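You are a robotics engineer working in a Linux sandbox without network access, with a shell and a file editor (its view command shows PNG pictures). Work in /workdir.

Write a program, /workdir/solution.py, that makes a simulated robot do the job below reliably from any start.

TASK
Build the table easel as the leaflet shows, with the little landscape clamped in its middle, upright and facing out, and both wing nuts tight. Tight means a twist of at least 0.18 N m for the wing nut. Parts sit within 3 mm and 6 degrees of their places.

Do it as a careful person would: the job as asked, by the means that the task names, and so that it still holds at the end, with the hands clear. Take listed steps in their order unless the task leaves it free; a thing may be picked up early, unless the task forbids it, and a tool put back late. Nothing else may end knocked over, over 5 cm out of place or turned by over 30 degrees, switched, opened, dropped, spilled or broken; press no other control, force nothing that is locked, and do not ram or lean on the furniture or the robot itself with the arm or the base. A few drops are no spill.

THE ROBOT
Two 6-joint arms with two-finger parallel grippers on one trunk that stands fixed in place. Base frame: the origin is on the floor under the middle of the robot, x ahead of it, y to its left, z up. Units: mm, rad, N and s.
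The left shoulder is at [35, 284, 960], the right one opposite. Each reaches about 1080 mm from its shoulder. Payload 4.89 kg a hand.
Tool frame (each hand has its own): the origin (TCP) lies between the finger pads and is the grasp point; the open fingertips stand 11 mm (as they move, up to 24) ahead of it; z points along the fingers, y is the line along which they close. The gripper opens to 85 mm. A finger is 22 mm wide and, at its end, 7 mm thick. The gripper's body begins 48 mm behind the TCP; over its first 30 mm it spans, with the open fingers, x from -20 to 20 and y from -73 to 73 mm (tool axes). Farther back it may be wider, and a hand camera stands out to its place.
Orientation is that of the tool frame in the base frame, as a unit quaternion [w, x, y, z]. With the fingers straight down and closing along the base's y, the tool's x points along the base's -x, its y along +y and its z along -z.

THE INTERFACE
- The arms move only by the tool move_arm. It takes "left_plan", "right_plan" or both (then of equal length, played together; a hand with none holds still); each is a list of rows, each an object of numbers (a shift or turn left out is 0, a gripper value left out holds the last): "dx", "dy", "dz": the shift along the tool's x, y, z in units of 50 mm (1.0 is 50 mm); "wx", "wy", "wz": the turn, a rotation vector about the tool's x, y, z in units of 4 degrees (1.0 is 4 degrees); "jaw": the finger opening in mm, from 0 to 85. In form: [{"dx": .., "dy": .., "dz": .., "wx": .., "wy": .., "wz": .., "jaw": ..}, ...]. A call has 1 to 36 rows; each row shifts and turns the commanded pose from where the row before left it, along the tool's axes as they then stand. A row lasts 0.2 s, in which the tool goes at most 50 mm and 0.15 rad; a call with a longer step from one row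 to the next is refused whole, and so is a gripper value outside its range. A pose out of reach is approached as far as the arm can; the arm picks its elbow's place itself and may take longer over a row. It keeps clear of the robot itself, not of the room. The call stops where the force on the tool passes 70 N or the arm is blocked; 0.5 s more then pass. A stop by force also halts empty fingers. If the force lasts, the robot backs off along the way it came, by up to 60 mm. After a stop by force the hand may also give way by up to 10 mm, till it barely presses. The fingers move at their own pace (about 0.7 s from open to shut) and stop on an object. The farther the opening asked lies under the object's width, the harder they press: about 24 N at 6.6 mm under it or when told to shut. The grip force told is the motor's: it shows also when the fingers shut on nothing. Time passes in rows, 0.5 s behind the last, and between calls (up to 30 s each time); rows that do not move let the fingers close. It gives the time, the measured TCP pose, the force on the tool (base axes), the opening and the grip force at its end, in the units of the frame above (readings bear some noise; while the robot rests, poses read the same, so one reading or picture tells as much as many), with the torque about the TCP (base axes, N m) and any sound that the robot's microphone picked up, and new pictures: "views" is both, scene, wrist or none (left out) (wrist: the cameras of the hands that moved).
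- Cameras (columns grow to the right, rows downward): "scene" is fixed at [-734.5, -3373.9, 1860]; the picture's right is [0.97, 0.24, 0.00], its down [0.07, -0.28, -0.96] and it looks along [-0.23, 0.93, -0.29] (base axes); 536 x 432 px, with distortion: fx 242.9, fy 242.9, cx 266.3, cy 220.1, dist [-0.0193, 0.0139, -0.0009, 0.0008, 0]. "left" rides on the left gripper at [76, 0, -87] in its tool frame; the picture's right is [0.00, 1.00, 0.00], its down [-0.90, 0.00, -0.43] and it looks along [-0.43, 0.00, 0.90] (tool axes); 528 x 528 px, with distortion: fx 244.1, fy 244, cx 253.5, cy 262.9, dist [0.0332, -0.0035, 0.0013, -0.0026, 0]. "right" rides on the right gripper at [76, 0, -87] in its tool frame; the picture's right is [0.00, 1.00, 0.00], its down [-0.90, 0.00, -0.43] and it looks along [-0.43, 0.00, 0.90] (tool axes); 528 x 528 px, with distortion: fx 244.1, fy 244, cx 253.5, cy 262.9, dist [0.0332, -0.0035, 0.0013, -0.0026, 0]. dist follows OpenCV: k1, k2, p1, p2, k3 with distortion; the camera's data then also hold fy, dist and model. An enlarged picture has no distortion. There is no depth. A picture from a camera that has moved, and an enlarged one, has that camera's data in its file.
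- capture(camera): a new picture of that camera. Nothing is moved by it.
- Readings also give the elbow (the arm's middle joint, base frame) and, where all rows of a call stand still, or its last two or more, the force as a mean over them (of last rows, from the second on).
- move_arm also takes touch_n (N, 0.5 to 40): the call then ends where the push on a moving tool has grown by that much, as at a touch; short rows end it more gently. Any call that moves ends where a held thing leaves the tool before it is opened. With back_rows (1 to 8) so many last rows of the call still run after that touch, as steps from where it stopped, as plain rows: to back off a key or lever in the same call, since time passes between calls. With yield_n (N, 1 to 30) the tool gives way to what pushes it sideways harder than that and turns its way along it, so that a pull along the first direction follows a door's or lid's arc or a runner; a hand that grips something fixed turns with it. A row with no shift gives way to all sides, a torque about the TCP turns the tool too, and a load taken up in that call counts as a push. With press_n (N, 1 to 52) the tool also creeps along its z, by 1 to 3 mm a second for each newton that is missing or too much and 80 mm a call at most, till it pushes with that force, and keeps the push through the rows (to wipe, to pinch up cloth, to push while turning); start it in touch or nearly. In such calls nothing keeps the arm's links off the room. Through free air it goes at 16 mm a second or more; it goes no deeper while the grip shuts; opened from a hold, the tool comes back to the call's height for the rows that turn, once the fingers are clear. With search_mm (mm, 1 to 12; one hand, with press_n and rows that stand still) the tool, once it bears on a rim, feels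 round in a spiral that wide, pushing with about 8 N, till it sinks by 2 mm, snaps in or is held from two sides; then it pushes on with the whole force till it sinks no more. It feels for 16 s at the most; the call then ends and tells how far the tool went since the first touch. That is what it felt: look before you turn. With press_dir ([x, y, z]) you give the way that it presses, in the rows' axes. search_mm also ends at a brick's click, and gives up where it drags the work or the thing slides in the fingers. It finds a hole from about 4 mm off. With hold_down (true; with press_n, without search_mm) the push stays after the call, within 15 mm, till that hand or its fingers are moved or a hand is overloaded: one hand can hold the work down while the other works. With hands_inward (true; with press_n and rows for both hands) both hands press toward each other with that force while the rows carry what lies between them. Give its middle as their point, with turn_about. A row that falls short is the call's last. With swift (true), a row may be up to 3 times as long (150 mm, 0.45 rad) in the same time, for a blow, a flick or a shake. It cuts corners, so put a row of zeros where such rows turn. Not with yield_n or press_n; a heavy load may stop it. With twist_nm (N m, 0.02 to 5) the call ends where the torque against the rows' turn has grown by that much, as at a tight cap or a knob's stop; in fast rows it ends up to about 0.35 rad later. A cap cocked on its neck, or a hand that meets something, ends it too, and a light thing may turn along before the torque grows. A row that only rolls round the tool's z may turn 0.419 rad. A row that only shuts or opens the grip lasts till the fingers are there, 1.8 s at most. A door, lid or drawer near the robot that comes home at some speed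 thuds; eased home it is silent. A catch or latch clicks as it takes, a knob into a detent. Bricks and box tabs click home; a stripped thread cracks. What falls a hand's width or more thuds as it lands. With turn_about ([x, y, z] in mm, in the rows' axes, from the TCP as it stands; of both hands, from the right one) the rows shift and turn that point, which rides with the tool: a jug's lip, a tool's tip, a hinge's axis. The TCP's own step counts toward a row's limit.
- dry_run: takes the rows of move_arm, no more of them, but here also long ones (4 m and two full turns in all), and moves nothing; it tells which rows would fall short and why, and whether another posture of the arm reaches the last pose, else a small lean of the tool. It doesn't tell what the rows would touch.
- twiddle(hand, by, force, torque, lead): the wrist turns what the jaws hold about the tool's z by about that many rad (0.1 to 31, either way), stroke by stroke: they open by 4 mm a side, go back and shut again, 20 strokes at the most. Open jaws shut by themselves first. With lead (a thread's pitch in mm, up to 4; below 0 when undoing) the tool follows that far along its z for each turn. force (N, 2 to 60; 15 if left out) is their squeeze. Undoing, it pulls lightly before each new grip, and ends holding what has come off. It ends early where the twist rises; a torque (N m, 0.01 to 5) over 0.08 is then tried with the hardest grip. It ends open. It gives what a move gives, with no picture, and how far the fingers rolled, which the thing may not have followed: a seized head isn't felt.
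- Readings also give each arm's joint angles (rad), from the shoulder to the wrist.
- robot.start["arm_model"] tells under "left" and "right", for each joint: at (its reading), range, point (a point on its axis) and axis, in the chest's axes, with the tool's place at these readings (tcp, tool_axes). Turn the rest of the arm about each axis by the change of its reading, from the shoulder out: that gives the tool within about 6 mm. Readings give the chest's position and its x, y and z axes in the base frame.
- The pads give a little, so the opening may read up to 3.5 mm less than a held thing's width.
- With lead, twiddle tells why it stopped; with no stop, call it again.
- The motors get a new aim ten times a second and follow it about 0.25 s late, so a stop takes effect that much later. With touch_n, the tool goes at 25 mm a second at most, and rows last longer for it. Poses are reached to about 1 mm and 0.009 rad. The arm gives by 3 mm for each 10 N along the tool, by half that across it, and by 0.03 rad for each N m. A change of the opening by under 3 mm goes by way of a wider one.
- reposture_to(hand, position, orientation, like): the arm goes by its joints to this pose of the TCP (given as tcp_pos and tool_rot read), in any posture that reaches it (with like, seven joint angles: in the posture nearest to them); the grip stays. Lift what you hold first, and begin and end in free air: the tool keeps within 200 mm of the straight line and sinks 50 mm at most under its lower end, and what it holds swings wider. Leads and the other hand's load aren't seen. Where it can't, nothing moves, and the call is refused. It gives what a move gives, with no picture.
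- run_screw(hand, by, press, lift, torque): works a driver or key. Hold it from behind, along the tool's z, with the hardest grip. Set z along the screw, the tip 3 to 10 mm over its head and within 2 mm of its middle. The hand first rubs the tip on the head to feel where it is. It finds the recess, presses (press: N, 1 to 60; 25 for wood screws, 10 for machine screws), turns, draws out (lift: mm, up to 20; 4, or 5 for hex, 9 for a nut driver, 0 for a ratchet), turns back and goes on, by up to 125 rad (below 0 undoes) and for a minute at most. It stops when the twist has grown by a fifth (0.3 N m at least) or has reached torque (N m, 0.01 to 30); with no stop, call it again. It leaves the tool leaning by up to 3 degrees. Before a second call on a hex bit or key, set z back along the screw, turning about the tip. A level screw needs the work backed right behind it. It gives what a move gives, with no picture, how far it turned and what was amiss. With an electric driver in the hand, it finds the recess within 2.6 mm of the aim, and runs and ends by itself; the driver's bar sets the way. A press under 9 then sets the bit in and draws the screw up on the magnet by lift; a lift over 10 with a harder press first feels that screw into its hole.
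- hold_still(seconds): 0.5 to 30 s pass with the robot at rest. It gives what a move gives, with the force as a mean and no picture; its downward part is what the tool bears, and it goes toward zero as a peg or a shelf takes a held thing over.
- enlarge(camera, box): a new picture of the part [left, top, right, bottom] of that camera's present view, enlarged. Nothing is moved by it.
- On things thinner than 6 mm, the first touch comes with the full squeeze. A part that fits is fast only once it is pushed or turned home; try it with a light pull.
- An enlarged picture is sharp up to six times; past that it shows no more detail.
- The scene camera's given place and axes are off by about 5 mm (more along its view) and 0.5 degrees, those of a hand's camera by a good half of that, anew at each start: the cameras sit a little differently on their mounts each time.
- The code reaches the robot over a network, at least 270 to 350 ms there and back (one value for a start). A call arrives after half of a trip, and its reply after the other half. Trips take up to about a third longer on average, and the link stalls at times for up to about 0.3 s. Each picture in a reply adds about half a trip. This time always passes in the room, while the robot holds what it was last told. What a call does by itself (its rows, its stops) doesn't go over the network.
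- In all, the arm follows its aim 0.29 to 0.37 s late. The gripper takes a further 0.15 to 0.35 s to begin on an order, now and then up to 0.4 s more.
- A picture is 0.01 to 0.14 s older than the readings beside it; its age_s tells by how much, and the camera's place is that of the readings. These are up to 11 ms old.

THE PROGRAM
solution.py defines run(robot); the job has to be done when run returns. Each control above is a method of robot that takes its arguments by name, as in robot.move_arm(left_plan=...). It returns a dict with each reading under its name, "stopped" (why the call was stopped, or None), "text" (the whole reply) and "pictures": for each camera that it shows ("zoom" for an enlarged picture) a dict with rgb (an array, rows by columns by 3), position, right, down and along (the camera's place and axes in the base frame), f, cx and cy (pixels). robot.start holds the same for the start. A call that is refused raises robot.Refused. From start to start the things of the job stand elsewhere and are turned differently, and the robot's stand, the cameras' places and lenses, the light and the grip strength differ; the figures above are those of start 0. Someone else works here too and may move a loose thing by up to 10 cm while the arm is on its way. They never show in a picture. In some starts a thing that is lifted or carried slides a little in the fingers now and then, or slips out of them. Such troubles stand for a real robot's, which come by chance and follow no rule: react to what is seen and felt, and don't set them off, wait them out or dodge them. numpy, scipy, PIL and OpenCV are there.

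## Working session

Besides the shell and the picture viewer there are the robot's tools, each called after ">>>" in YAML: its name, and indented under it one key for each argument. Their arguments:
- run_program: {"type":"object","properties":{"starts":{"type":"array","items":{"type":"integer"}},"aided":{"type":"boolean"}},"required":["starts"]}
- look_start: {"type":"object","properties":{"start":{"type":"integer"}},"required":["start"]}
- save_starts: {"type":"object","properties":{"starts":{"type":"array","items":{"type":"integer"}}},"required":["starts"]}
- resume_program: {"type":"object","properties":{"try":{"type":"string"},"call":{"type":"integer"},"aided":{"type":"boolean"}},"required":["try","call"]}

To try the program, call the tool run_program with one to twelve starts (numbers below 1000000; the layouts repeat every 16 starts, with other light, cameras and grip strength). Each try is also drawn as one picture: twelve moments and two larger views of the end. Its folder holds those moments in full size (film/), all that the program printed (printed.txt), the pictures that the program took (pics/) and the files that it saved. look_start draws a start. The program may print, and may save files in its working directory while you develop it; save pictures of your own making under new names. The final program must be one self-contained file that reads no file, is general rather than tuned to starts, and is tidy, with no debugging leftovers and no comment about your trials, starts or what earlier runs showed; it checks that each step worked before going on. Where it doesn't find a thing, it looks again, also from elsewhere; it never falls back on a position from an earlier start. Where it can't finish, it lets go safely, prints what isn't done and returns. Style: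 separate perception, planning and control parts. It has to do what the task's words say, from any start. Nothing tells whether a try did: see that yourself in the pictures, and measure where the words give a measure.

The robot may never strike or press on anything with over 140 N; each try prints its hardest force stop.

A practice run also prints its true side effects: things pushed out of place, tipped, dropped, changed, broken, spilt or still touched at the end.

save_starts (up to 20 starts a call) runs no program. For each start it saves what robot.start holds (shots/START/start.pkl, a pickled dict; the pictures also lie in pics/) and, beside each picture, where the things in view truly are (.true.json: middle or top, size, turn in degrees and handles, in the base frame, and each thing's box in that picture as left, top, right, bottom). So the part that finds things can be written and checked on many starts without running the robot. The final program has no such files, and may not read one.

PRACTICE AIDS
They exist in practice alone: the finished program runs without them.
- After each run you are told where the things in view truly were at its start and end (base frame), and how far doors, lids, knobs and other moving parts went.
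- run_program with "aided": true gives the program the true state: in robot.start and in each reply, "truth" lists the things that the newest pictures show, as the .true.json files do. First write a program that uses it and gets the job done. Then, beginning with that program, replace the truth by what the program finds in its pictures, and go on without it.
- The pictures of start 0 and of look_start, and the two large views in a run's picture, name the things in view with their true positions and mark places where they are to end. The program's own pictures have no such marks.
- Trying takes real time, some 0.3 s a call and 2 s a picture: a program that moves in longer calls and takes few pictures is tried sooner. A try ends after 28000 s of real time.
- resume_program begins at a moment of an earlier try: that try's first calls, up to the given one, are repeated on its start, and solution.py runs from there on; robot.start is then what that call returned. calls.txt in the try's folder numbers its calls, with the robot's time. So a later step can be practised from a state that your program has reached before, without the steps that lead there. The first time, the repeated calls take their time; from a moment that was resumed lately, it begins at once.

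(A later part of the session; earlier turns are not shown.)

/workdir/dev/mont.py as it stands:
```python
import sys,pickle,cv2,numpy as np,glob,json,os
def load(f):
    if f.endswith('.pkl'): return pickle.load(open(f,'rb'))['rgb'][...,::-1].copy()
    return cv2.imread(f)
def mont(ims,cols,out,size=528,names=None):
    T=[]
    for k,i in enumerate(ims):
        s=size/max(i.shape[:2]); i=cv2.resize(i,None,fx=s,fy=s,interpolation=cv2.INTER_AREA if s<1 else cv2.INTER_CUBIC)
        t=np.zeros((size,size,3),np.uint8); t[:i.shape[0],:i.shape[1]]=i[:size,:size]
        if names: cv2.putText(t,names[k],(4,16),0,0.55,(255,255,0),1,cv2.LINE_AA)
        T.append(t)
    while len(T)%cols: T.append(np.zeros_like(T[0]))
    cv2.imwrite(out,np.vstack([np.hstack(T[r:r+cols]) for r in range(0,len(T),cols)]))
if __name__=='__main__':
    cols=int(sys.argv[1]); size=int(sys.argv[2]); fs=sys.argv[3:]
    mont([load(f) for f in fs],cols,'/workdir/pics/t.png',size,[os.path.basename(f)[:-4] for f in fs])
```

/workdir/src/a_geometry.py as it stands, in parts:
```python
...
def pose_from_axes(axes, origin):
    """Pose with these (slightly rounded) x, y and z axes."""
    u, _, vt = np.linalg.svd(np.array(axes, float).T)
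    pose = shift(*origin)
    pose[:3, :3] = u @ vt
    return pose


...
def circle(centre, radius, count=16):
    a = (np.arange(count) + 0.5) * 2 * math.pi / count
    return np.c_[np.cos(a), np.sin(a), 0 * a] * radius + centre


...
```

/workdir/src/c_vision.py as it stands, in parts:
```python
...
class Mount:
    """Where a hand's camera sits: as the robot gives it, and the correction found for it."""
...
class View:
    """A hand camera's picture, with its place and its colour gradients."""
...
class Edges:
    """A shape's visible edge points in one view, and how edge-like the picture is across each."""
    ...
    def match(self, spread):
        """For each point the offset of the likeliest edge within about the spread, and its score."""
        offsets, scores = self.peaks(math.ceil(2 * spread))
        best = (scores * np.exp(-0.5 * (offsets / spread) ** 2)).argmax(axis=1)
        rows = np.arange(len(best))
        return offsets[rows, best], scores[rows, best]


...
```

View /workdir/start0/pics/000_right.png

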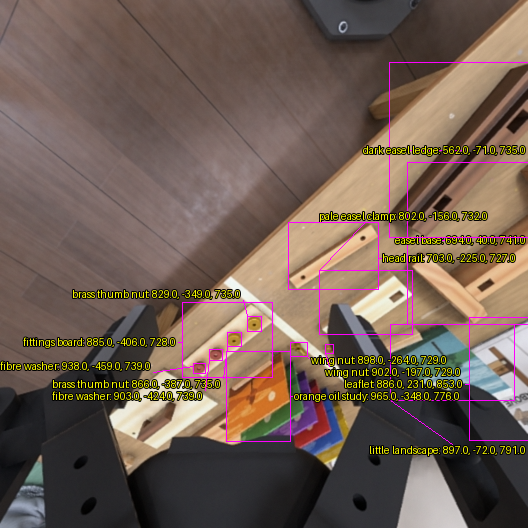

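View /workdir/start0/pics/000_left.png

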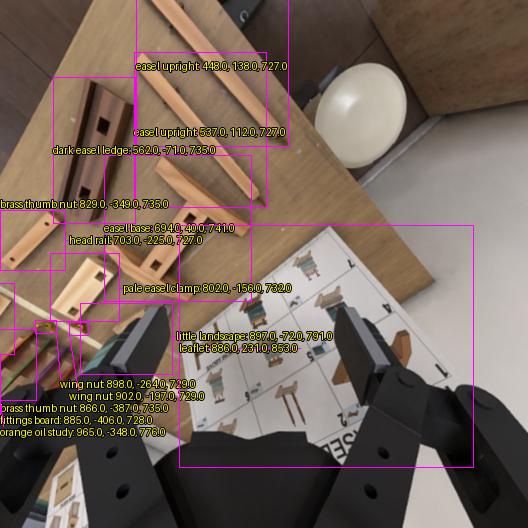

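>>> run_program:
  starts: [0,3,4,5,6,7,8,9,10,11,12,13]
  aided: true

```text
start 0: the program ran to its end; ended at 61 s after 27 calls; force stops 0; side effects: none; picture: runs/008_start0/film.png
truly, at the start (base frame, mm): easel base middle [694.0, 40.0, 741.0], turned -40.0 degrees; easel upright middle [537.0, 112.0, 727.0], turned -49.0 degrees; easel upright middle [448.0, 138.0, 727.0], turned -44.0 degrees; dark easel ledge middle [562.0, -71.0, 735.0], turned -30.0 degrees; little landscape middle [897.0, -72.0, 791.0], turned -56.0 degrees; pale easel clamp middle [802.0, -156.0, 732.0], turned -43.0 degrees; head rail middle [703.0, -225.0, 727.0], turned -51.0 degrees; wing nut middle [898.0, -264.0, 729.0], turned 57.0 degrees; wing nut middle [902.0, -197.0, 729.0], turned 46.0 degrees; brass thumb nut middle [829.0, -349.0, 735.0], turned -45.0 degrees; brass thumb nut middle [866.0, -387.0, 735.0], turned -45.0 degrees; leaflet middle [886.0, 231.0, 853.0], turned -47.0 degrees; fittings board middle [885.0, -406.0, 728.0], turned -45.0 degrees; fibre washer middle [903.0, -424.0, 739.0], turned -45.0 degrees; orange oil study middle [965.0, -348.0, 776.0], turned -45.0 degrees; fibre washer middle [938.0, -459.0, 739.0], turned -45.0 degrees
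truly, at the end (base frame, mm): easel base middle [694.0, 40.0, 741.0], turned -40.0 degrees; easel upright middle [537.0, 112.0, 727.0], turned -49.0 degrees; easel upright middle [448.0, 138.0, 727.0], turned -44.0 degrees; dark easel ledge middle [562.0, -71.0, 735.0], turned -30.0 degrees; little landscape middle [897.0, -72.0, 791.0], turned -56.0 degrees; pale easel clamp middle [802.0, -156.0, 732.0], turned -43.0 degrees; head rail middle [703.0, -225.0, 727.0], turned -51.0 degrees; wing nut middle [898.0, -264.0, 729.0], turned 57.0 degrees; wing nut middle [902.0, -197.0, 729.0], turned 46.0 degrees; tall glass middle [281.0, 848.0, 975.0], turned -45.0 degrees
left [ 399.  570. 1145.] err [0.97 0.16] None
right [ 620. -302. 1075.] err [0.7  0.26] None
   tool by picture [-0.15 -0.47 -0.37 -0.03 -0.18  0.03]
right [ 405.  -87. 1075.] err [1.38 0.16] None
   tool by picture [-0.71 -0.02 -0.49 -0.18 -0.25  0.03]
right [ 620.  128. 1075.] err [2.6  0.54] None
   tool by picture [ 0.05  0.65 -0.31 -0.21 -0.07 -0.01]
right [ 841. -116. 1075.] err [3.77 0.23] None
   tool by picture [ 0.28 -0.04 -0.14  0.06 -0.03  0.02]
right [ 688.   36. 1136.] err [2.09 0.54] None
   tool by picture [ 0.49  0.75  0.64 -0.13  0.03  0.05]
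right [ 784. -115. 1079.] err [3.09 0.47] None
   tool by picture [-0.42  0.37 -0.14 -0.14 -0.    0.17]
right [ 691.   34. 1057.] err [0.63 0.19] None
   tool by picture [-0.32 -0.4  -0.66 -0.01 -0.24 -0.02]
right [ 408.  205. 1062.] err [1.36 0.18] None
   tool by picture [ 0.24  0.01 -0.59  0.05 -0.11 -0.04]
right [ 529. -246. 1062.] err [1.71 0.27] None
   tool by picture [ 0.25  0.12  0.15 -0.06  0.12  0.05]
import pickle
class

start 3: the program ran to its end; ended at 59 s after 24 calls; force stops 0; side effects: none; picture: runs/008_start3/film.png
truly, at the start (base frame, mm): easel base middle [541.0, -512.0, 741.0], turned 94.0 degrees; easel upright middle [406.0, -341.0, 727.0], turned -90.0 degrees; easel upright middle [364.0, -264.0, 727.0], turned -87.0 degrees; dark easel ledge middle [341.0, -492.0, 735.0], turned -100.0 degrees; little landscape middle [547.0, -777.0, 791.0], turned -72.0 degrees; pale easel clamp middle [437.0, -741.0, 732.0], turned -93.0 degrees; head rail middle [311.0, -695.0, 727.0], turned 86.0 degrees; wing nut middle [248.0, -798.0, 729.0], turned 80.0 degrees; wing nut middle [371.0, -705.0, 729.0], turned 122.0 degrees; brass thumb nut middle [289.0, -936.0, 735.0], turned -90.0 degrees; brass thumb nut middle [289.0, -883.0, 735.0], turned -90.0 degrees; fibre washer middle [289.0, -988.0, 739.0], turned -90.0 degrees; orange oil study middle [386.0, -978.0, 776.0], turned -90.0 degrees; fittings board middle [289.0, -963.0, 728.0], turned -90.0 degrees; fibre washer middle [289.0, -1038.0, 739.0], turned -90.0 degrees; green oil study middle [422.0, -978.0, 776.0], turned -90.0 degrees
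truly, at the end (base frame, mm): easel base middle [541.0, -512.0, 741.0], turned 94.0 degrees; easel upright middle [406.0, -341.0, 727.0], turned -90.0 degrees; easel upright middle [364.0, -264.0, 727.0], turned -87.0 degrees; dark easel ledge middle [341.0, -492.0, 735.0], turned -100.0 degrees; little landscape middle [547.0, -777.0, 791.0], turned -72.0 degrees; pale easel clamp middle [437.0, -741.0, 732.0], turned -93.0 degrees; head rail middle [311.0, -695.0, 727.0], turned 86.0 degrees; wing nut middle [371.0, -705.0, 729.0], turned 122.0 degrees; tall glass middle [748.0, 351.0, 975.0], turned -90.0 degrees; orange oil study middle [386.0, -978.0, 776.0], turned -90.0 degrees; fittings board middle [289.0, -963.0, 728.0], turned -90.0 degrees; green oil study middle [422.0, -978.0, 776.0], turned -90.0 degrees
left [ 406.  286. 1145.] err [1.09 0.16] None
right [ 340. -696. 1075.] err [1.54 0.38] None
   tool by picture [-0.06  0.13 -0.14 -0.09  0.13 -0.05]
right [ 556. -479. 1075.] err [3.29 0.34] None
   tool by picture [-0.34  0.47  0.38  0.11  0.02 -0.06]
right [ 340. -264. 1075.] err [3.3  0.47] None
   tool by picture [-0.32  0.5   0.33 -0.04  0.01  0.04]
left out [180]
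right [ 429. -317. 1145.] err [1.49 0.51] None
   tool by picture [ 0.28  0.04  0.13 -0.01  0.04 -0.05]
right [ 544. -506. 1057.] err [1.56 0.26] None
   tool by picture [-0.4   0.76  0.12  0.06 -0.    0.  ]
right [ 630. -667. 1079.] err [0.92 0.25] None
   tool by picture [-0.15  0.6   0.26 -0.04 -0.02  0.07]
right [ 696. -423. 1079.] err [1.28 0.19] None
   tool by picture [-0.26  0.46  0.05 -0.04 -0.07 -0.04]
right [ 255. -677. 1062.] err [0.97 0.05] None
   tool by picture [-0.28  0.4   0.08 -0.06  0.03  0.13]
import pickle
class

start 4: the program ran to its end; ended at 48 s after 26 calls; force stops 0; side effects: none; picture: runs/008_start4/film.png
truly, at the start (base frame, mm): easel base middle [745.0, 93.0, 741.0], turned -142.0 degrees; easel upright middle [511.0, 83.0, 727.0], turned -46.0 degrees; easel upright middle [499.0, 175.0, 727.0], turned -43.0 degrees; dark easel ledge middle [643.0, -38.0, 735.0], turned -44.0 degrees; little landscape middle [899.0, -91.0, 791.0], turned -32.0 degrees; pale easel clamp middle [845.0, -157.0, 732.0], turned -51.0 degrees; head rail middle [761.0, -217.0, 727.0], turned -47.0 degrees; wing nut middle [912.0, -10.0, 729.0], turned 118.0 degrees; wing nut middle [685.0, -292.0, 729.0], turned 22.0 degrees; leaflet middle [868.0, 288.0, 853.0], turned -45.0 degrees
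truly, at the end (base frame, mm): easel base middle [745.0, 93.0, 741.0], turned -142.0 degrees; easel upright middle [511.0, 83.0, 727.0], turned -46.0 degrees; easel upright middle [499.0, 175.0, 727.0], turned -43.0 degrees; dark easel ledge middle [643.0, -38.0, 735.0], turned -44.0 degrees; little landscape middle [899.0, -91.0, 791.0], turned -32.0 degrees; pale easel clamp middle [845.0, -157.0, 732.0], turned -51.0 degrees; head rail middle [761.0, -217.0, 727.0], turned -47.0 degrees; wing nut middle [912.0, -10.0, 729.0], turned 118.0 degrees; wing nut middle [685.0, -292.0, 729.0], turned 22.0 degrees; art brush middle [299.0, 839.0, 1026.0], turned -27.0 degrees; art brush middle [302.0, 850.0, 1026.0], turned 5.0 degrees; brass thumb nut middle [829.0, -349.0, 735.0], turned -45.0 degrees; tall glass middle [281.0, 848.0, 975.0], turned -45.0 degrees; orange oil study middle [965.0, -348.0, 776.0], turned -45.0 degrees; brass thumb nut middle [866.0, -387.0, 735.0], turned -45.0 degrees; green oil study middle [990.0, -322.0, 776.0], turned -45.0 degrees
left [ 399.  569. 1145.] err [1.52 0.23] None
right [ 519. -241. 1075.] err [1.22 0.14] None
   tool by picture [-0.45 -0.3  -0.21 -0.16 -0.14 -0.1 ]
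right [ 304.  -26. 1075.] err [1.99 0.28] None
   tool by picture [-0.19  0.64  0.07 -0.19 -0.02  0.06]
right [ 519.  190. 1075.] err [1.59 0.28] None
   tool by picture [ 0.4   0.44  0.45 -0.12  0.11 -0.07]
right [ 735.  -25. 1075.] err [2.42 0.38] None
   tool by picture [ 0.37 -0.26  0.28  0.03  0.03 -0.09]
right [ 590.  183. 1079.] err [1.82 0.52] None
   tool by picture [-0.03 -0.13 -0.01 -0.07  0.   -0.09]
right [ 415.   93. 1062.] err [0.65 0.2 ] None
   tool by picture [-0.09  0.24  0.12  0.06  0.08 -0.01]
right [ 459.  -72. 1062.] err [1.94 0.34] None
   tool by picture [ 0.15  0.27  0.02  0.04  0.17 -0.01]
right [ 655.  -62. 1079.] err [1.81 0.35] None
   tool by picture [ 0.57  0.32  0.13 -0.02  0.1  -0.12]
right [ 745. -237. 1062.] err [1.46 0.  ] None
   tool by picture [ 0.46  0.81  0.35 -0.06  0.17 -0.01]
import pickle
class

start 5: the program ran to its end; ended at 62 s after 27 calls; force stops 0; side effects: none; picture: runs/008_start5/film.png
truly, at the start (base frame, mm): easel base middle [696.0, 44.0, 741.0], turned -41.0 degrees; easel upright middle [503.0, 71.0, 727.0], turned -42.0 degrees; easel upright middle [509.0, 207.0, 727.0], turned -40.0 degrees; dark easel ledge middle [573.0, -97.0, 735.0], turned -56.0 degrees; little landscape middle [920.0, -102.0, 791.0], turned -56.0 degrees; pale easel clamp middle [813.0, -145.0, 732.0], turned -50.0 degrees; head rail middle [765.0, -248.0, 727.0], turned -59.0 degrees; wing nut middle [885.0, -262.0, 729.0], turned -13.0 degrees; wing nut middle [751.0, -329.0, 729.0], turned -16.0 degrees; brass thumb nut middle [829.0, -349.0, 735.0], turned -45.0 degrees; leaflet middle [912.0, 263.0, 853.0], turned -47.0 degrees; brass thumb nut middle [866.0, -386.0, 735.0], turned -45.0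 degrees; fittings board middle [885.0, -406.0, 728.0], turned -45.0 degrees; fibre washer middle [903.0, -423.0, 739.0], turned -45.0 degrees
truly, at the end (base frame, mm): easel base middle [696.0, 44.0, 741.0], turned -41.0 degrees; easel upright middle [503.0, 71.0, 727.0], turned -42.0 degrees; easel upright middle [509.0, 207.0, 727.0], turned -40.0 degrees; dark easel ledge middle [573.0, -97.0, 735.0], turned -56.0 degrees; little landscape middle [920.0, -102.0, 791.0], turned -56.0 degrees; pale easel clamp middle [813.0, -145.0, 732.0], turned -50.0 degrees; head rail middle [765.0, -248.0, 727.0], turned -59.0 degrees; wing nut middle [885.0, -262.0, 729.0], turned -13.0 degrees; wing nut middle [751.0, -329.0, 729.0], turned -16.0 degrees; tall glass middle [280.0, 848.0, 975.0], turned -45.0 degrees
left [ 426.  477. 1145.] err [0.92 0.37] None
right [ 591. -317. 1075.] err [0.68 0.  ] None
   tool by picture [ 0.42  0.28 -0.48  0.07  0.03 -0.05]
right [ 376. -102. 1075.] err [0.96 0.16] None
   tool by picture [ 0.81  0.45 -0.42  0.11  0.04  0.03]
right [ 591.  113. 1075.] err [1.24 0.49] None
   tool by picture [ 0.7   0.2  -0.5   0.23  0.02  0.  ]
right [ 806. -102. 1075.] err [2.17 0.41] None
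   tool by picture [ 0.23 -0.36 -0.41 -0.02  0.05  0.04]
right [ 689.   44. 1136.] err [3.51 0.32] None
   tool by picture [ 0.31 -0.11 -0.35  0.04  0.06  0.  ]
right [ 696.   38. 1058.] err [3.03 0.53] None
   tool by picture [-0.07  0.05 -0.26  0.01  0.05  0.04]
right [ 690.   44. 1058.] err [0.99 0.43] None
   tool by picture [ 0.56  0.44 -0.29  0.09  0.02  0.04]
right [ 696. -287. 1062.] err [0.67 0.18] None
   tool by picture [ 0.9  -0.29  0.08 -0.01 -0.01  0.  ]
right [ 409.  210. 1062.] err [1.11 0.22] None
   tool by picture [ 0.32 -0.07  0.18  0.07  0.07 -0.04]
import pickle
class

start 6: the program ran to its end; ended at 63 s after 27 calls; force stops 0; side effects: none; picture: runs/008_start6/film.png
truly, at the start (base frame, mm): easel base middle [700.0, 43.0, 741.0], turned -49.0 degrees; easel upright middle [522.0, 101.0, 727.0], turned -47.0 degrees; easel upright middle [511.0, 196.0, 727.0], turned -50.0 degrees; dark easel ledge middle [570.0, -55.0, 735.0], turned -52.0 degrees; little landscape middle [909.0, -76.0, 791.0], turned -26.0 degrees; pale easel clamp middle [791.0, -173.0, 732.0], turned -44.0 degrees; head rail middle [719.0, -233.0, 727.0], turned 144.0 degrees; wing nut middle [563.0, -169.0, 729.0], turned 2.0 degrees; wing nut middle [867.0, -304.0, 729.0], turned -24.0 degrees; brass thumb nut middle [829.0, -349.0, 735.0], turned -45.0 degrees; brass thumb nut middle [866.0, -387.0, 735.0], turned -45.0 degrees; fittings board middle [885.0, -406.0, 728.0], turned -45.0 degrees; fibre washer middle [903.0, -424.0, 739.0], turned -45.0 degrees; orange oil study middle [965.0, -348.0, 776.0], turned -45.0 degrees; green oil study middle [990.0, -322.0, 776.0], turned -45.0 degrees; fibre washer middle [938.0, -459.0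, 739.0], turned -45.0 degrees
truly, at the end (base frame, mm): easel base middle [700.0, 43.0, 741.0], turned -49.0 degrees; easel upright middle [522.0, 101.0, 727.0], turned -47.0 degrees; easel upright middle [511.0, 196.0, 727.0], turned -50.0 degrees; dark easel ledge middle [570.0, -55.0, 735.0], turned -52.0 degrees; little landscape middle [909.0, -76.0, 791.0], turned -26.0 degrees; pale easel clamp middle [791.0, -173.0, 732.0], turned -44.0 degrees; head rail middle [719.0, -233.0, 727.0], turned 144.0 degrees; wing nut middle [563.0, -169.0, 729.0], turned 2.0 degrees; wing nut middle [867.0, -304.0, 729.0], turned -24.0 degrees
left [ 399.  569. 1145.] err [1.38 0.03] None
right [ 592. -314. 1075.] err [0.47 0.27] None
   tool by picture [-0.36  0.62 -0.   -0.01 -0.06 -0.07]
right [ 376.  -99. 1075.] err [1.91 0.41] None
   tool by picture [ 0.53  0.87  0.25 -0.14 -0.11  0.03]
right [ 592.  117. 1075.] err [1.95 0.53] None
   tool by picture [ 0.27  0.07  0.1  -0.12 -0.03 -0.07]
right [ 807.  -98. 1075.] err [2.92 0.41] None
   tool by picture [-0.02  0.24  0.16  0.1  -0.11 -0.06]
right [ 693.   43. 1136.] err [6.13 0.34] None
   tool by picture [-0.27  0.14 -0.13 -0.05  0.05  0.03]
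right [ 700.   36. 1057.] err [3.8 0.3] None
   tool by picture [-0.22  0.81 -0.13 -0.01 -0.03 -0.02]
right [ 693.   43. 1057.] err [2.45 0.32] None
   tool by picture [ 0.48  0.69 -0.17 -0.14 -0.05  0.06]
right [ 700. -288. 1061.] err [1.1  0.52] None
   tool by picture [ 0.38 -0.04  0.16 -0.23  0.05 -0.05]
right [ 414.  209. 1061.] err [1.63 0.34] None
   tool by picture [-0.03  0.34  0.16  0.01  0.01 -0.08]
import pickle
class

start 7: the program ran to its end; ended at 54 s after 25 calls; force stops 0; side effects: none; picture: runs/008_start7/film.png
truly, at the start (base frame, mm): easel base middle [684.0, 38.0, 741.0], turned -51.0 degrees; easel upright middle [552.0, 127.0, 727.0], turned -45.0 degrees; easel upright middle [523.0, 215.0, 727.0], turned -51.0 degrees; dark easel ledge middle [469.0, -66.0, 735.0], turned -45.0 degrees; little landscape middle [910.0, -63.0, 791.0], turned -44.0 degrees; pale easel clamp middle [857.0, -172.0, 732.0], turned -61.0 degrees; head rail middle [695.0, -171.0, 727.0], turned -141.0 degrees; wing nut middle [555.0, -13.0, 729.0], turned -41.0 degrees; wing nut middle [775.0, -228.0, 729.0], turned -28.0 degrees; brass thumb nut middle [829.0, -349.0, 735.0], turned -45.0 degrees; brass thumb nut middle [866.0, -386.0, 735.0], turned -45.0 degrees; fittings board middle [885.0, -406.0, 728.0], turned -45.0 degrees; fibre washer middle [903.0, -423.0, 739.0], turned -45.0 degrees; orange oil study middle [965.0, -348.0, 776.0], turned -45.0 degrees; green oil study middle [990.0, -322.0, 776.0], turned -45.0 degrees; purple oil study middle [1016.0, -297.0, 776.0], turned -45.0 degrees
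truly, at the end (base frame, mm): easel base middle [684.0, 38.0, 741.0], turned -51.0 degrees; easel upright middle [552.0, 127.0, 727.0], turned -45.0 degrees; easel upright middle [523.0, 215.0, 727.0], turned -51.0 degrees; dark easel ledge middle [469.0, -66.0, 735.0], turned -45.0 degrees; little landscape middle [910.0, -63.0, 791.0], turned -44.0 degrees; pale easel clamp middle [857.0, -172.0, 732.0], turned -61.0 degrees; head rail middle [695.0, -171.0, 727.0], turned -141.0 degrees; wing nut middle [555.0, -13.0, 729.0], turned -41.0 degrees; wing nut middle [775.0, -228.0, 729.0], turned -28.0 degrees; leaflet middle [908.0, 180.0, 853.0], turned -37.0 degrees
left [ 399.  569. 1145.] err [1.1  0.12] None
right [ 646. -272. 1075.] err [1.04 0.23] None
   tool by picture [-0.31  0.58 -0.01 -0.   -0.04  0.03]
right [ 781.  -56. 1075.] err [2.83 0.43] None
   tool by picture [-0.08  0.15 -0.24 -0.04 -0.03  0.05]
right [ 645.  159. 1075.] err [2.36 0.3 ] None
   tool by picture [ 0.55  0.53 -0.25 -0.    0.01  0.1 ]
right [ 430.  -57. 1075.] err [3.4  0.28] None
   tool by picture [-0.19  0.69 -0.51 -0.13 -0.01 -0.01]
right [ 489.  -74. 1145.] err [0.87 0.52] None
   tool by picture [ 0.14 -0.27 -0.5   0.09  0.07  0.07]
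right [ 684.   45. 1057.] err [1.84 0.48] None
   tool by picture [ 0.41  0.32 -0.37 -0.04 -0.04  0.1 ]
right [ 677.   38. 1057.] err [1.96 0.47] None
   tool by picture [ 0.14  0.98 -0.13 -0.03  0.02  0.08]
right [ 684. -293. 1062.] err [1.77 0.22] None
   tool by picture [ 0.35  0.15 -0.14 -0.12  0.06  0.07]
right [ 595.  193. 1079.] err [1.9 0.2] None
   tool by picture [-0.51 -0.02 -0.2  -0.01  0.02  0.04]
import pickle
class

start 8: the program ran to its end; ended at 58 s after 26 calls; force stops 0; side effects: none; picture: runs/008_start8/film.png
truly, at the start (base frame, mm): easel base middle [524.0, -506.0, 741.0], turned -91.0 degrees; easel upright middle [448.0, -367.0, 727.0], turned -90.0 degrees; easel upright middle [481.0, -297.0, 727.0], turned -99.0 degrees; dark easel ledge middle [325.0, -508.0, 735.0], turned 108.0 degrees; little landscape middle [578.0, -719.0, 791.0], turned -89.0 degrees; pale easel clamp middle [474.0, -724.0, 732.0], turned 87.0 degrees; head rail middle [377.0, -763.0, 727.0], turned -99.0 degrees; wing nut middle [316.0, -820.0, 729.0], turned 18.0 degrees; wing nut middle [302.0, -720.0, 729.0], turned 124.0 degrees; brass thumb nut middle [339.0, -936.0, 735.0], turned -90.0 degrees; brass thumb nut middle [339.0, -883.0, 735.0], turned -90.0 degrees; fibre washer middle [339.0, -988.0, 739.0], turned -90.0 degrees; fittings board middle [339.0, -963.0, 728.0], turned -90.0 degrees; fibre washer middle [339.0, -1038.0, 739.0], turned -90.0 degrees; orange oil study middle [436.0, -978.0, 776.0], turned -90.0 degrees; green oil study middle [472.0, -978.0, 776.0], turned -90.0 degrees
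truly, at the end (base frame, mm): easel base middle [524.0, -506.0, 741.0], turned -91.0 degrees; easel upright middle [448.0, -367.0, 727.0], turned -90.0 degrees; easel upright middle [481.0, -297.0, 727.0], turned -99.0 degrees; dark easel ledge middle [325.0, -508.0, 735.0], turned 108.0 degrees; little landscape middle [578.0, -719.0, 791.0], turned -89.0 degrees; pale easel clamp middle [474.0, -724.0, 732.0], turned 87.0 degrees; head rail middle [377.0, -763.0, 727.0], turned -99.0 degrees; wing nut middle [316.0, -820.0, 729.0], turned 18.0 degrees; wing nut middle [302.0, -720.0, 729.0], turned 124.0 degrees; brass thumb nut middle [339.0, -883.0, 735.0], turned -90.0 degrees; brass thumb nut middle [339.0, -936.0, 735.0], turned -90.0 degrees; tall glass middle [798.0, 351.0, 975.0], turned -90.0 degrees
left [ 405.  286. 1145.] err [3.38 0.16] None
right [ 384. -678. 1075.] err [0.96 0.27] None
   tool by picture [-0.01 -0.11 -0.09 -0.13  0.17 -0.09]
right [ 600. -463. 1075.] err [0.63 0.26] None
   tool by picture [ 0.15 -0.1   0.09 -0.09 -0.    0.07]
right [ 384. -247. 1075.] err [1.3  0.36] None
   tool by picture [-0.46 -0.3   0.08  0.11 -0.24  0.03]
right [ 328. -462. 1075.] err [1.09 0.47] None
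   tool by picture [-0.2  -0.69  0.12 -0.13  0.05  0.03]
right [ 517. -506. 1057.] err [2.62 0.26] None
   tool by picture [-0.49 -0.01 -0.23 -0.04  0.2  -0.  ]
right [ 359. -220. 1062.] err [0.93 0.23] None
   tool by picture [ 0.35  0.1  -0.32 -0.07 -0.    0.08]
right [ 689. -220. 1062.] err [1.47 0.17] None
   tool by picture [ 0.29 -0.27  0.25 -0.21 -0.02 -0.08]
right [ 524. -685. 1079.] err [1.06 0.2 ] None
   tool by picture [-0.53  0.02 -0.13  0.03  0.08  0.04]
right [ 238. -671. 1062.] err [1.4  0.59] None
   tool by picture [-0.26  0.21 -0.11 -0.11  0.12 -0.02]
import pickle
class

start 9: the program ran to its end; ended at 59 s after 26 calls; force stops 0; side effects: none; picture: runs/008_start9/film.png
truly, at the start (base frame, mm): easel base middle [682.0, 34.0, 741.0], turned 31.0 degrees; easel upright middle [520.0, 90.0, 727.0], turned -42.0 degrees; easel upright middle [493.0, 146.0, 727.0], turned -44.0 degrees; dark easel ledge middle [545.0, -105.0, 735.0], turned -42.0 degrees; little landscape middle [934.0, -92.0, 791.0], turned -40.0 degrees; pale easel clamp middle [860.0, -176.0, 732.0], turned 126.0 degrees; head rail middle [780.0, -218.0, 727.0], turned -47.0 degrees; wing nut middle [719.0, -320.0, 729.0], turned -54.0 degrees; wing nut middle [652.0, -208.0, 729.0], turned 111.0 degrees; brass thumb nut middle [829.0, -349.0, 735.0], turned -45.0 degrees; brass thumb nut middle [866.0, -387.0, 735.0], turned -45.0 degrees; leaflet middle [874.0, 175.0, 853.0], turned -45.0 degrees; fittings board middle [885.0, -406.0, 728.0], turned -45.0 degrees; fibre washer middle [903.0, -424.0, 739.0], turned -45.0 degrees; orange oil study middle [965.0, -348.0, 776.0], turned -45.0 degrees; green oil study middle [990.0, -322.0,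 776.0], turned -45.0 degrees
truly, at the end (base frame, mm): easel base middle [682.0, 34.0, 741.0], turned 31.0 degrees; easel upright middle [520.0, 90.0, 727.0], turned -42.0 degrees; easel upright middle [493.0, 146.0, 727.0], turned -44.0 degrees; dark easel ledge middle [545.0, -105.0, 735.0], turned -42.0 degrees; little landscape middle [934.0, -92.0, 791.0], turned -40.0 degrees; pale easel clamp middle [860.0, -176.0, 732.0], turned 126.0 degrees; head rail middle [780.0, -218.0, 727.0], turned -47.0 degrees; wing nut middle [719.0, -320.0, 729.0], turned -54.0 degrees; wing nut middle [652.0, -208.0, 729.0], turned 111.0 degrees; art brush middle [299.0, 839.0, 1026.0], turned -27.0 degrees; art brush middle [302.0, 850.0, 1026.0], turned 5.0 degrees; tall glass middle [281.0, 848.0, 975.0], turned -45.0 degrees; brass thumb nut middle [829.0, -349.0, 735.0], turned -45.0 degrees; brass thumb nut middle [866.0, -387.0, 735.0], turned -45.0 degrees; orange oil study middle [965.0, -348.0, 776.0], turned -45.0 degrees; fittings board middle [885.0, -406.0, 728.0], turned -45.0 degrees
left [ 399.  569. 1145.] err [1.66 0.14] None
right [ 572. -274. 1075.] err [0.4  0.16] None
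   tool by picture [-0.45 -0.46 -0.04  0.15 -0.04 -0.02]
right [ 356.  -58. 1075.] err [0.94 0.28] None
   tool by picture [-0.58  0.21 -0.08  0.07 -0.1   0.04]
right [ 571.  158. 1075.] err [1.11 0.36] None
   tool by picture [-0.08  0.98  0.04 -0.06 -0.06  0.07]
right [ 787.  -58. 1075.] err [1.38 0.16] None
   tool by picture [-0.22  0.01 -0.13  0.02 -0.07  0.  ]
right [ 675.   34. 1136.] err [1.27 0.53] None
   tool by picture [ 0.04  0.02  0.1  -0.01  0.08 -0.01]
right [ 682.   27. 1057.] err [1.01 0.58] None
   tool by picture [-0.44 -0.39  0.27 -0.   -0.03 -0.09]
right [ 396.  199. 1062.] err [2.94 0.13] None
   tool by picture [-0.22 -0.63 -0.39  0.04  0.06  0.09]
right [ 675.   34. 1057.] err [2.15 0.  ] None
   tool by picture [-0.65  0.16 -0.04  0.   -0.04  0.1 ]
right [ 682. -296. 1062.] err [0.73 0.54] None
   tool by picture [ 0.06  0.37 -0.3  -0.03  0.04  0.04]
import pickle
class

start 10: the program ran to its end; ended at 57 s after 25 calls; force stops 0; side effects: none; picture: runs/008_start10/film.png
truly, at the start (base frame, mm): easel base middle [691.0, 38.0, 741.0], turned -36.0 degrees; easel upright middle [544.0, 121.0, 727.0], turned -46.0 degrees; easel upright middle [544.0, 223.0, 727.0], turned -41.0 degrees; dark easel ledge middle [555.0, -95.0, 735.0], turned 140.0 degrees; little landscape middle [930.0, -62.0, 791.0], turned -38.0 degrees; pale easel clamp middle [812.0, -142.0, 732.0], turned -45.0 degrees; head rail middle [777.0, -249.0, 727.0], turned -65.0 degrees; wing nut middle [835.0, -65.0, 729.0], turned -88.0 degrees; wing nut middle [656.0, -247.0, 729.0], turned 67.0 degrees; leaflet middle [904.0, 210.0, 853.0], turned -42.0 degrees; brass thumb nut middle [829.0, -349.0, 735.0], turned -45.0 degrees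; brass thumb nut middle [866.0, -387.0, 735.0], turned -45.0 degrees
truly, at the end (base frame, mm): easel base middle [691.0, 38.0, 741.0], turned -36.0 degrees; easel upright middle [544.0, 121.0, 727.0], turned -46.0 degrees; easel upright middle [544.0, 223.0, 727.0], turned -41.0 degrees; dark easel ledge middle [555.0, -95.0, 735.0], turned 140.0 degrees; little landscape middle [930.0, -62.0, 791.0], turned -38.0 degrees; pale easel clamp middle [812.0, -142.0, 732.0], turned -45.0 degrees; head rail middle [777.0, -249.0, 727.0], turned -65.0 degrees; wing nut middle [835.0, -65.0, 729.0], turned -88.0 degrees; wing nut middle [656.0, -247.0, 729.0], turned 67.0 degrees; leaflet middle [904.0, 210.0, 853.0], turned -42.0 degrees
right [ 399. -569. 1145.] err [1.   0.42] None
left [ 623.  220. 1074.] err [0.48 0.23] None
   tool by picture [-1.29 -0.35 -0.35  0.07 -0.04  0.02]
left [ 758.    3. 1074.] err [1.93 0.26] None
   tool by picture [ 0.24 -0.07 -0.37 -0.07  0.01 -0.01]
left [ 593. -218. 1074.] err [2.95 0.37] None
   tool by picture [ 0.56 -1.28 -0.47  0.08 -0.02 -0.06]
left [ 406.    5. 1074.] err [1.31 0.57] None
   tool by picture [-1.05 -1.67 -0.31  0.18  0.1  -0.01]
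left [ 467.   37. 1144.] err [1.1  0.24] None
   tool by picture [-0.2  -0.24 -0.27  0.06  0.07  0.04]
left [ 692.   45. 1057.] err [1.35 0.3 ] None
   tool by picture [-1.62 -0.46 -0.31  0.08 -0.02  0.04]
left [ 694.   31. 1057.] err [1.77 0.28] None
   tool by picture [ 0.59 -1.38 -0.32 -0.05 -0.02 -0.06]
left [ 684.   39. 1057.] err [1.04 0.2 ] None
   tool by picture [-0.93 -1.64 -0.33  0.08  0.15 -0.08]
left [ 690.  368. 1061.] err [0.87 0.2 ] None
   tool by picture [-0.31 -1.55 -0.77  0.04  0.12  0.04]
import pickle
class

start 11: the program ran to its end; ended at 59 s after 26 calls; force stops 0; side effects: none; picture: runs/008_start11/film.png
truly, at the start (base frame, mm): easel base middle [449.0, -446.0, 741.0], turned -88.0 degrees; easel upright middle [401.0, -296.0, 727.0], turned -89.0 degrees; easel upright middle [460.0, -232.0, 727.0], turned -89.0 degrees; dark easel ledge middle [245.0, -440.0, 735.0], turned -88.0 degrees; little landscape middle [596.0, -621.0, 791.0], turned -80.0 degrees; pale easel clamp middle [458.0, -716.0, 732.0], turned -76.0 degrees; head rail middle [317.0, -714.0, 727.0], turned -104.0 degrees; wing nut middle [319.0, -595.0, 729.0], turned 161.0 degrees; wing nut middle [231.0, -733.0, 729.0], turned 144.0 degrees; fibre washer middle [289.0, -938.0, 739.0], turned -90.0 degrees; brass thumb nut middle [289.0, -886.0, 735.0], turned -90.0 degrees; orange oil study middle [386.0, -928.0, 776.0], turned -90.0 degrees; fibre washer middle [289.0, -988.0, 739.0], turned -90.0 degrees; brass thumb nut middle [289.0, -833.0, 735.0], turned -90.0 degrees; fittings board middle [289.0, -913.0, 728.0], turned -90.0 degrees; green oil study middle [422.0, -928.0, 776.0], turned -90.0 degrees
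truly, at the end (base frame, mm): easel base middle [449.0, -446.0, 741.0], turned -88.0 degrees; easel upright middle [401.0, -296.0, 727.0], turned -89.0 degrees; easel upright middle [460.0, -232.0, 727.0], turned -89.0 degrees; dark easel ledge middle [245.0, -440.0, 735.0], turned -88.0 degrees; little landscape middle [596.0, -621.0, 791.0], turned -80.0 degrees; pale easel clamp middle [458.0, -716.0, 732.0], turned -76.0 degrees; head rail middle [317.0, -714.0, 727.0], turned -104.0 degrees; wing nut middle [319.0, -595.0, 729.0], turned 161.0 degrees; wing nut middle [231.0, -733.0, 729.0], turned 144.0 degrees; tall glass middle [748.0, 401.0, 975.0], turned -90.0 degrees; brass thumb nut middle [289.0, -833.0, 735.0], turned -90.0 degrees; brass thumb nut middle [289.0, -886.0, 735.0], turned -90.0 degrees
left [ 406.  286. 1145.] err [1.72 0.16] None
right [ 383. -694. 1075.] err [1.52 0.11] None
   tool by picture [-0.47 -0.34  0.14 -0.06  0.03 -0.06]
right [ 599. -478. 1075.] err [2.89 0.28] None
   tool by picture [ 0.02 -0.45  0.24 -0.03 -0.01 -0.01]
right [ 383. -262. 1075.] err [3.18 0.26] None
   tool by picture [ 0.42  0.52  0.11  0.01 -0.    0.02]
right [ 328. -478. 1075.] err [1.66 0.41] None
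   tool by picture [-0.17 -0.02  0.35 -0.06  0.07 -0.07]
right [ 443. -450. 1057.] err [1.9  0.27] None
   tool by picture [-0.44  0.04  0.6  -0.   -0.08 -0.18]
right [ 455. -449. 1057.] err [0.88 0.12] None
   tool by picture [ 0.01 -0.34  0.01  0.05 -0.03  0.01]
right [ 284. -160. 1062.] err [1.24 0.25] None
   tool by picture [-0.29 -0.09  0.22  0.03 -0.06 -0.  ]
right [ 614. -732. 1062.] err [2.38 0.36] None
   tool by picture [ 0.27  0.75  0.14 -0.02 -0.01  0.  ]
right [ 163. -611. 1062.] err [2.12 0.31] None
   tool by picture [-0.    0.18  0.13 -0.11  0.11  0.04]
import pickle
class

start 12: the program ran to its end; ended at 62 s after 27 calls; force stops 0; side effects: none; picture: runs/008_start12/film.png
truly, at the start (base frame, mm): easel base middle [687.0, 57.0, 741.0], turned -41.0 degrees; easel upright middle [544.0, 123.0, 727.0], turned -44.0 degrees; easel upright middle [553.0, 218.0, 727.0], turned -46.0 degrees; dark easel ledge middle [589.0, -88.0, 735.0], turned -40.0 degrees; little landscape middle [955.0, -35.0, 791.0], turned -48.0 degrees; pale easel clamp middle [867.0, -150.0, 732.0], turned -48.0 degrees; head rail middle [762.0, -221.0, 727.0], turned -42.0 degrees; wing nut middle [734.0, -307.0, 729.0], turned -133.0 degrees; wing nut middle [845.0, -39.0, 729.0], turned -38.0 degrees; leaflet middle [914.0, 223.0, 853.0], turned -47.0 degrees; brass thumb nut middle [829.0, -349.0, 735.0], turned -45.0 degrees; brass thumb nut middle [866.0, -387.0, 735.0], turned -45.0 degrees; fittings board middle [885.0, -406.0, 728.0], turned -45.0 degrees; fibre washer middle [903.0, -424.0, 739.0], turned -45.0 degrees
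truly, at the end (base frame, mm): easel base middle [687.0, 57.0, 741.0], turned -41.0 degrees; easel upright middle [544.0, 123.0, 727.0], turned -44.0 degrees; easel upright middle [553.0, 218.0, 727.0], turned -46.0 degrees; dark easel ledge middle [589.0, -88.0, 735.0], turned -40.0 degrees; little landscape middle [955.0, -35.0, 791.0], turned -48.0 degrees; pale easel clamp middle [867.0, -150.0, 732.0], turned -48.0 degrees; head rail middle [762.0, -221.0, 727.0], turned -42.0 degrees; wing nut middle [734.0, -307.0, 729.0], turned -133.0 degrees; wing nut middle [845.0, -39.0, 729.0], turned -38.0 degrees; tall glass middle [281.0, 848.0, 975.0], turned -45.0 degrees
left [ 399.  569. 1145.] err [2.93 0.18] None
right [ 589. -229. 1075.] err [1.66 0.37] None
   tool by picture [ 0.39 -0.24 -0.19  0.02  0.02 -0.09]
right [ 373.  -13. 1075.] err [1.93 0.34] None
   tool by picture [ 0.07 -0.81 -0.46 -0.05 -0.07  0.07]
right [ 589.  202. 1075.] err [2.62 0.16] None
   tool by picture [-0.34 -0.33 -0.34  0.06 -0.03 -0.08]
right [ 810.  -43. 1075.] err [3.04 0.26] None
   tool by picture [-0.23  0.07 -0.17  0.   -0.11  0.03]
right [ 681.   53. 1136.] err [3.33 0.26] None
   tool by picture [-0.23  0.34 -0.32 -0.04 -0.01 -0.39]
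right [ 777.  -98. 1079.] err [2.17 0.33] None
   tool by picture [-0.27 -0.56  0.32 -0.04  0.05  0.17]
right [ 683.   51. 1057.] err [0.97 0.44] None
   tool by picture [ 0.34 -0.36 -0.2  -0.04 -0.04 -0.06]
right [ 400.  222. 1062.] err [2.06 0.3 ] None
   tool by picture [ 0.23 -0.    0.09  0.02  0.01 -0.01]
right [ 522. -230. 1062.] err [1.32 0.16] None
   tool by picture [-0.81 -0.15  0.15  0.01  0.16 -0.01]
import pickle
class

start 13: the program ran to its end; ended at 57 s after 26 calls; force stops 0; side effects: none; picture: runs/008_start13/film.png
truly, at the start (base frame, mm): easel base middle [707.0, 46.0, 741.0], turned 32.0 degrees; easel upright middle [560.0, 125.0, 727.0], turned -43.0 degrees; easel upright middle [445.0, 139.0, 727.0], turned -46.0 degrees; dark easel ledge middle [582.0, -123.0, 735.0], turned -41.0 degrees; little landscape middle [942.0, -66.0, 791.0], turned -33.0 degrees; pale easel clamp middle [825.0, -163.0, 732.0], turned -46.0 degrees; head rail middle [745.0, -244.0, 727.0], turned -49.0 degrees; wing nut middle [704.0, -284.0, 729.0], turned -158.0 degrees; wing nut middle [750.0, -368.0, 729.0], turned -27.0 degrees; brass thumb nut middle [829.0, -349.0, 735.0], turned -45.0 degrees; brass thumb nut middle [866.0, -387.0, 735.0], turned -45.0 degrees; leaflet middle [875.0, 243.0, 853.0], turned -40.0 degrees; fittings board middle [885.0, -406.0, 728.0], turned -45.0 degrees; fibre washer middle [903.0, -424.0, 739.0], turned -45.0 degrees; orange oil study middle [965.0, -348.0, 776.0], turned -45.0 degrees; fibre washer middle [938.0, -459.0, 739.0], turned -45.0 degrees
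truly, at the end (base frame, mm): easel base middle [707.0, 46.0, 741.0], turned 32.0 degrees; easel upright middle [560.0, 125.0, 727.0], turned -43.0 degrees; easel upright middle [445.0, 139.0, 727.0], turned -46.0 degrees; dark easel ledge middle [582.0, -123.0, 735.0], turned -41.0 degrees; little landscape middle [942.0, -66.0, 791.0], turned -33.0 degrees; pale easel clamp middle [825.0, -163.0, 732.0], turned -46.0 degrees; head rail middle [745.0, -244.0, 727.0], turned -49.0 degrees; wing nut middle [704.0, -284.0, 729.0], turned -158.0 degrees; wing nut middle [750.0, -368.0, 729.0], turned -27.0 degrees
left [ 399.  569. 1145.] err [2.  0.5] None
right [ 611. -266. 1075.] err [1.23 0.26] None
   tool by picture [-0.08  0.2   0.1  -0.02 -0.   -0.03]
right [ 746.  -50. 1075.] err [0.87 0.32] None
   tool by picture [ 0.49  0.48 -0.37 -0.08  0.03  0.07]
right [ 610.  165. 1075.] err [1.55 0.3 ] None
   tool by picture [ 0.38 -0.06 -0.07  0.01 -0.03  0.  ]
right [ 395.  -51. 1075.] err [1.99 0.32] None
   tool by picture [ 0.38  0.2   0.1  -0.08 -0.15  0.06]
right [ 512.  -66. 1145.] err [2.27 0.23] None
   tool by picture [ 0.26  0.05  0.12 -0.05  0.05 -0.1 ]
right [ 707. -285. 1061.] err [2.99 0.2 ] None
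   tool by picture [ 0.68 -0.01  0.24 -0.03  0.07  0.12]
right [ 700.   46. 1057.] err [1.51 0.51] None
   tool by picture [ 0.53  0.65  0.1   0.03  0.01 -0.01]
right [ 711.   40. 1057.] err [1.61 0.41] None
   tool by picture [ 0.33  0.88  0.36  0.   -0.02 -0.01]
right [ 421.  212. 1061.] err [1.82 0.34] None
   tool by picture [ 0.04  0.53  0.15  0.07  0.06 -0.02]
import pickle
class
```

```bash
cd /workdir && mkdir -p data && cp runs/007_start1/survey.pkl data/s1.pkl && cp runs/007_start2/survey.pkl data/s2.pkl && for s in 0 3 4 5 6 7 8 9 10 11 12 13; do cp runs/008_start$s/survey.pkl data/s$s.pkl; done
cat > dev/lib.py <<'EOF'
import sys, glob, json, pickle, time
sys.path.insert(0,'/workdir/dev')
from mont import mont
for f in sorted(glob.glob('/workdir/src/*.py')): exec(compile(open(f).read(),f,'exec'))
np.set_printoptions(precision=2,suppress=True,linewidth=160)
def truth_of(s):
    th={}
    for c in ['left','right','scene']:
        for t in json.load(open(f'/workdir/shots/{s%16}/pics/000_{c}.true.json'))['things']: th[(t['name'],tuple(t['centre']))]=t
    return list(th.values())
def draw(shape,pose,view,blockers=(),im=None):
    im=np.asarray(view.lens['rgb'])[...,::-1].copy() if im is None else im
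    e=Edges(shape,pose,view,blockers)
    if len(e.points)==0: return im
    o,s=e.match(1.5)
    for p,oo,ss in zip(e.pixels,o,s):
        cv2.circle(im,tuple(np.rint(p*16).astype(int)),14,(0,255,0) if abs(oo)<1.8 and ss>.2 else (0,0,255),-1,cv2.LINE_AA,4)
    return im
def load_survey(s):
    d=pickle.load(open(f'/workdir/data/s{s}.pkl','rb')); st=d['start']; side=d['main']
    m=Mount(pose_from_axes(st['arm_model'][side]['tool_axes'],st[side+'_tcp_pos']),st['pictures'][side])
    return d,m,[View(p,m,85) for p in d['wide']],[View(p,m,85) for p in d['zoom']]
EOF
python3 - <<'EOF'
exec(open('/workdir/dev/lib.py').read())
ims=[]
for s in (4,7,11):
    d,m,w,z=load_survey(s)
    ims+=[v.lens['rgb'][...,::-1] for v in w[:4]]
mont(ims,4,'/workdir/pics/t.png',480)
EOF
```

```text
(no output)
```

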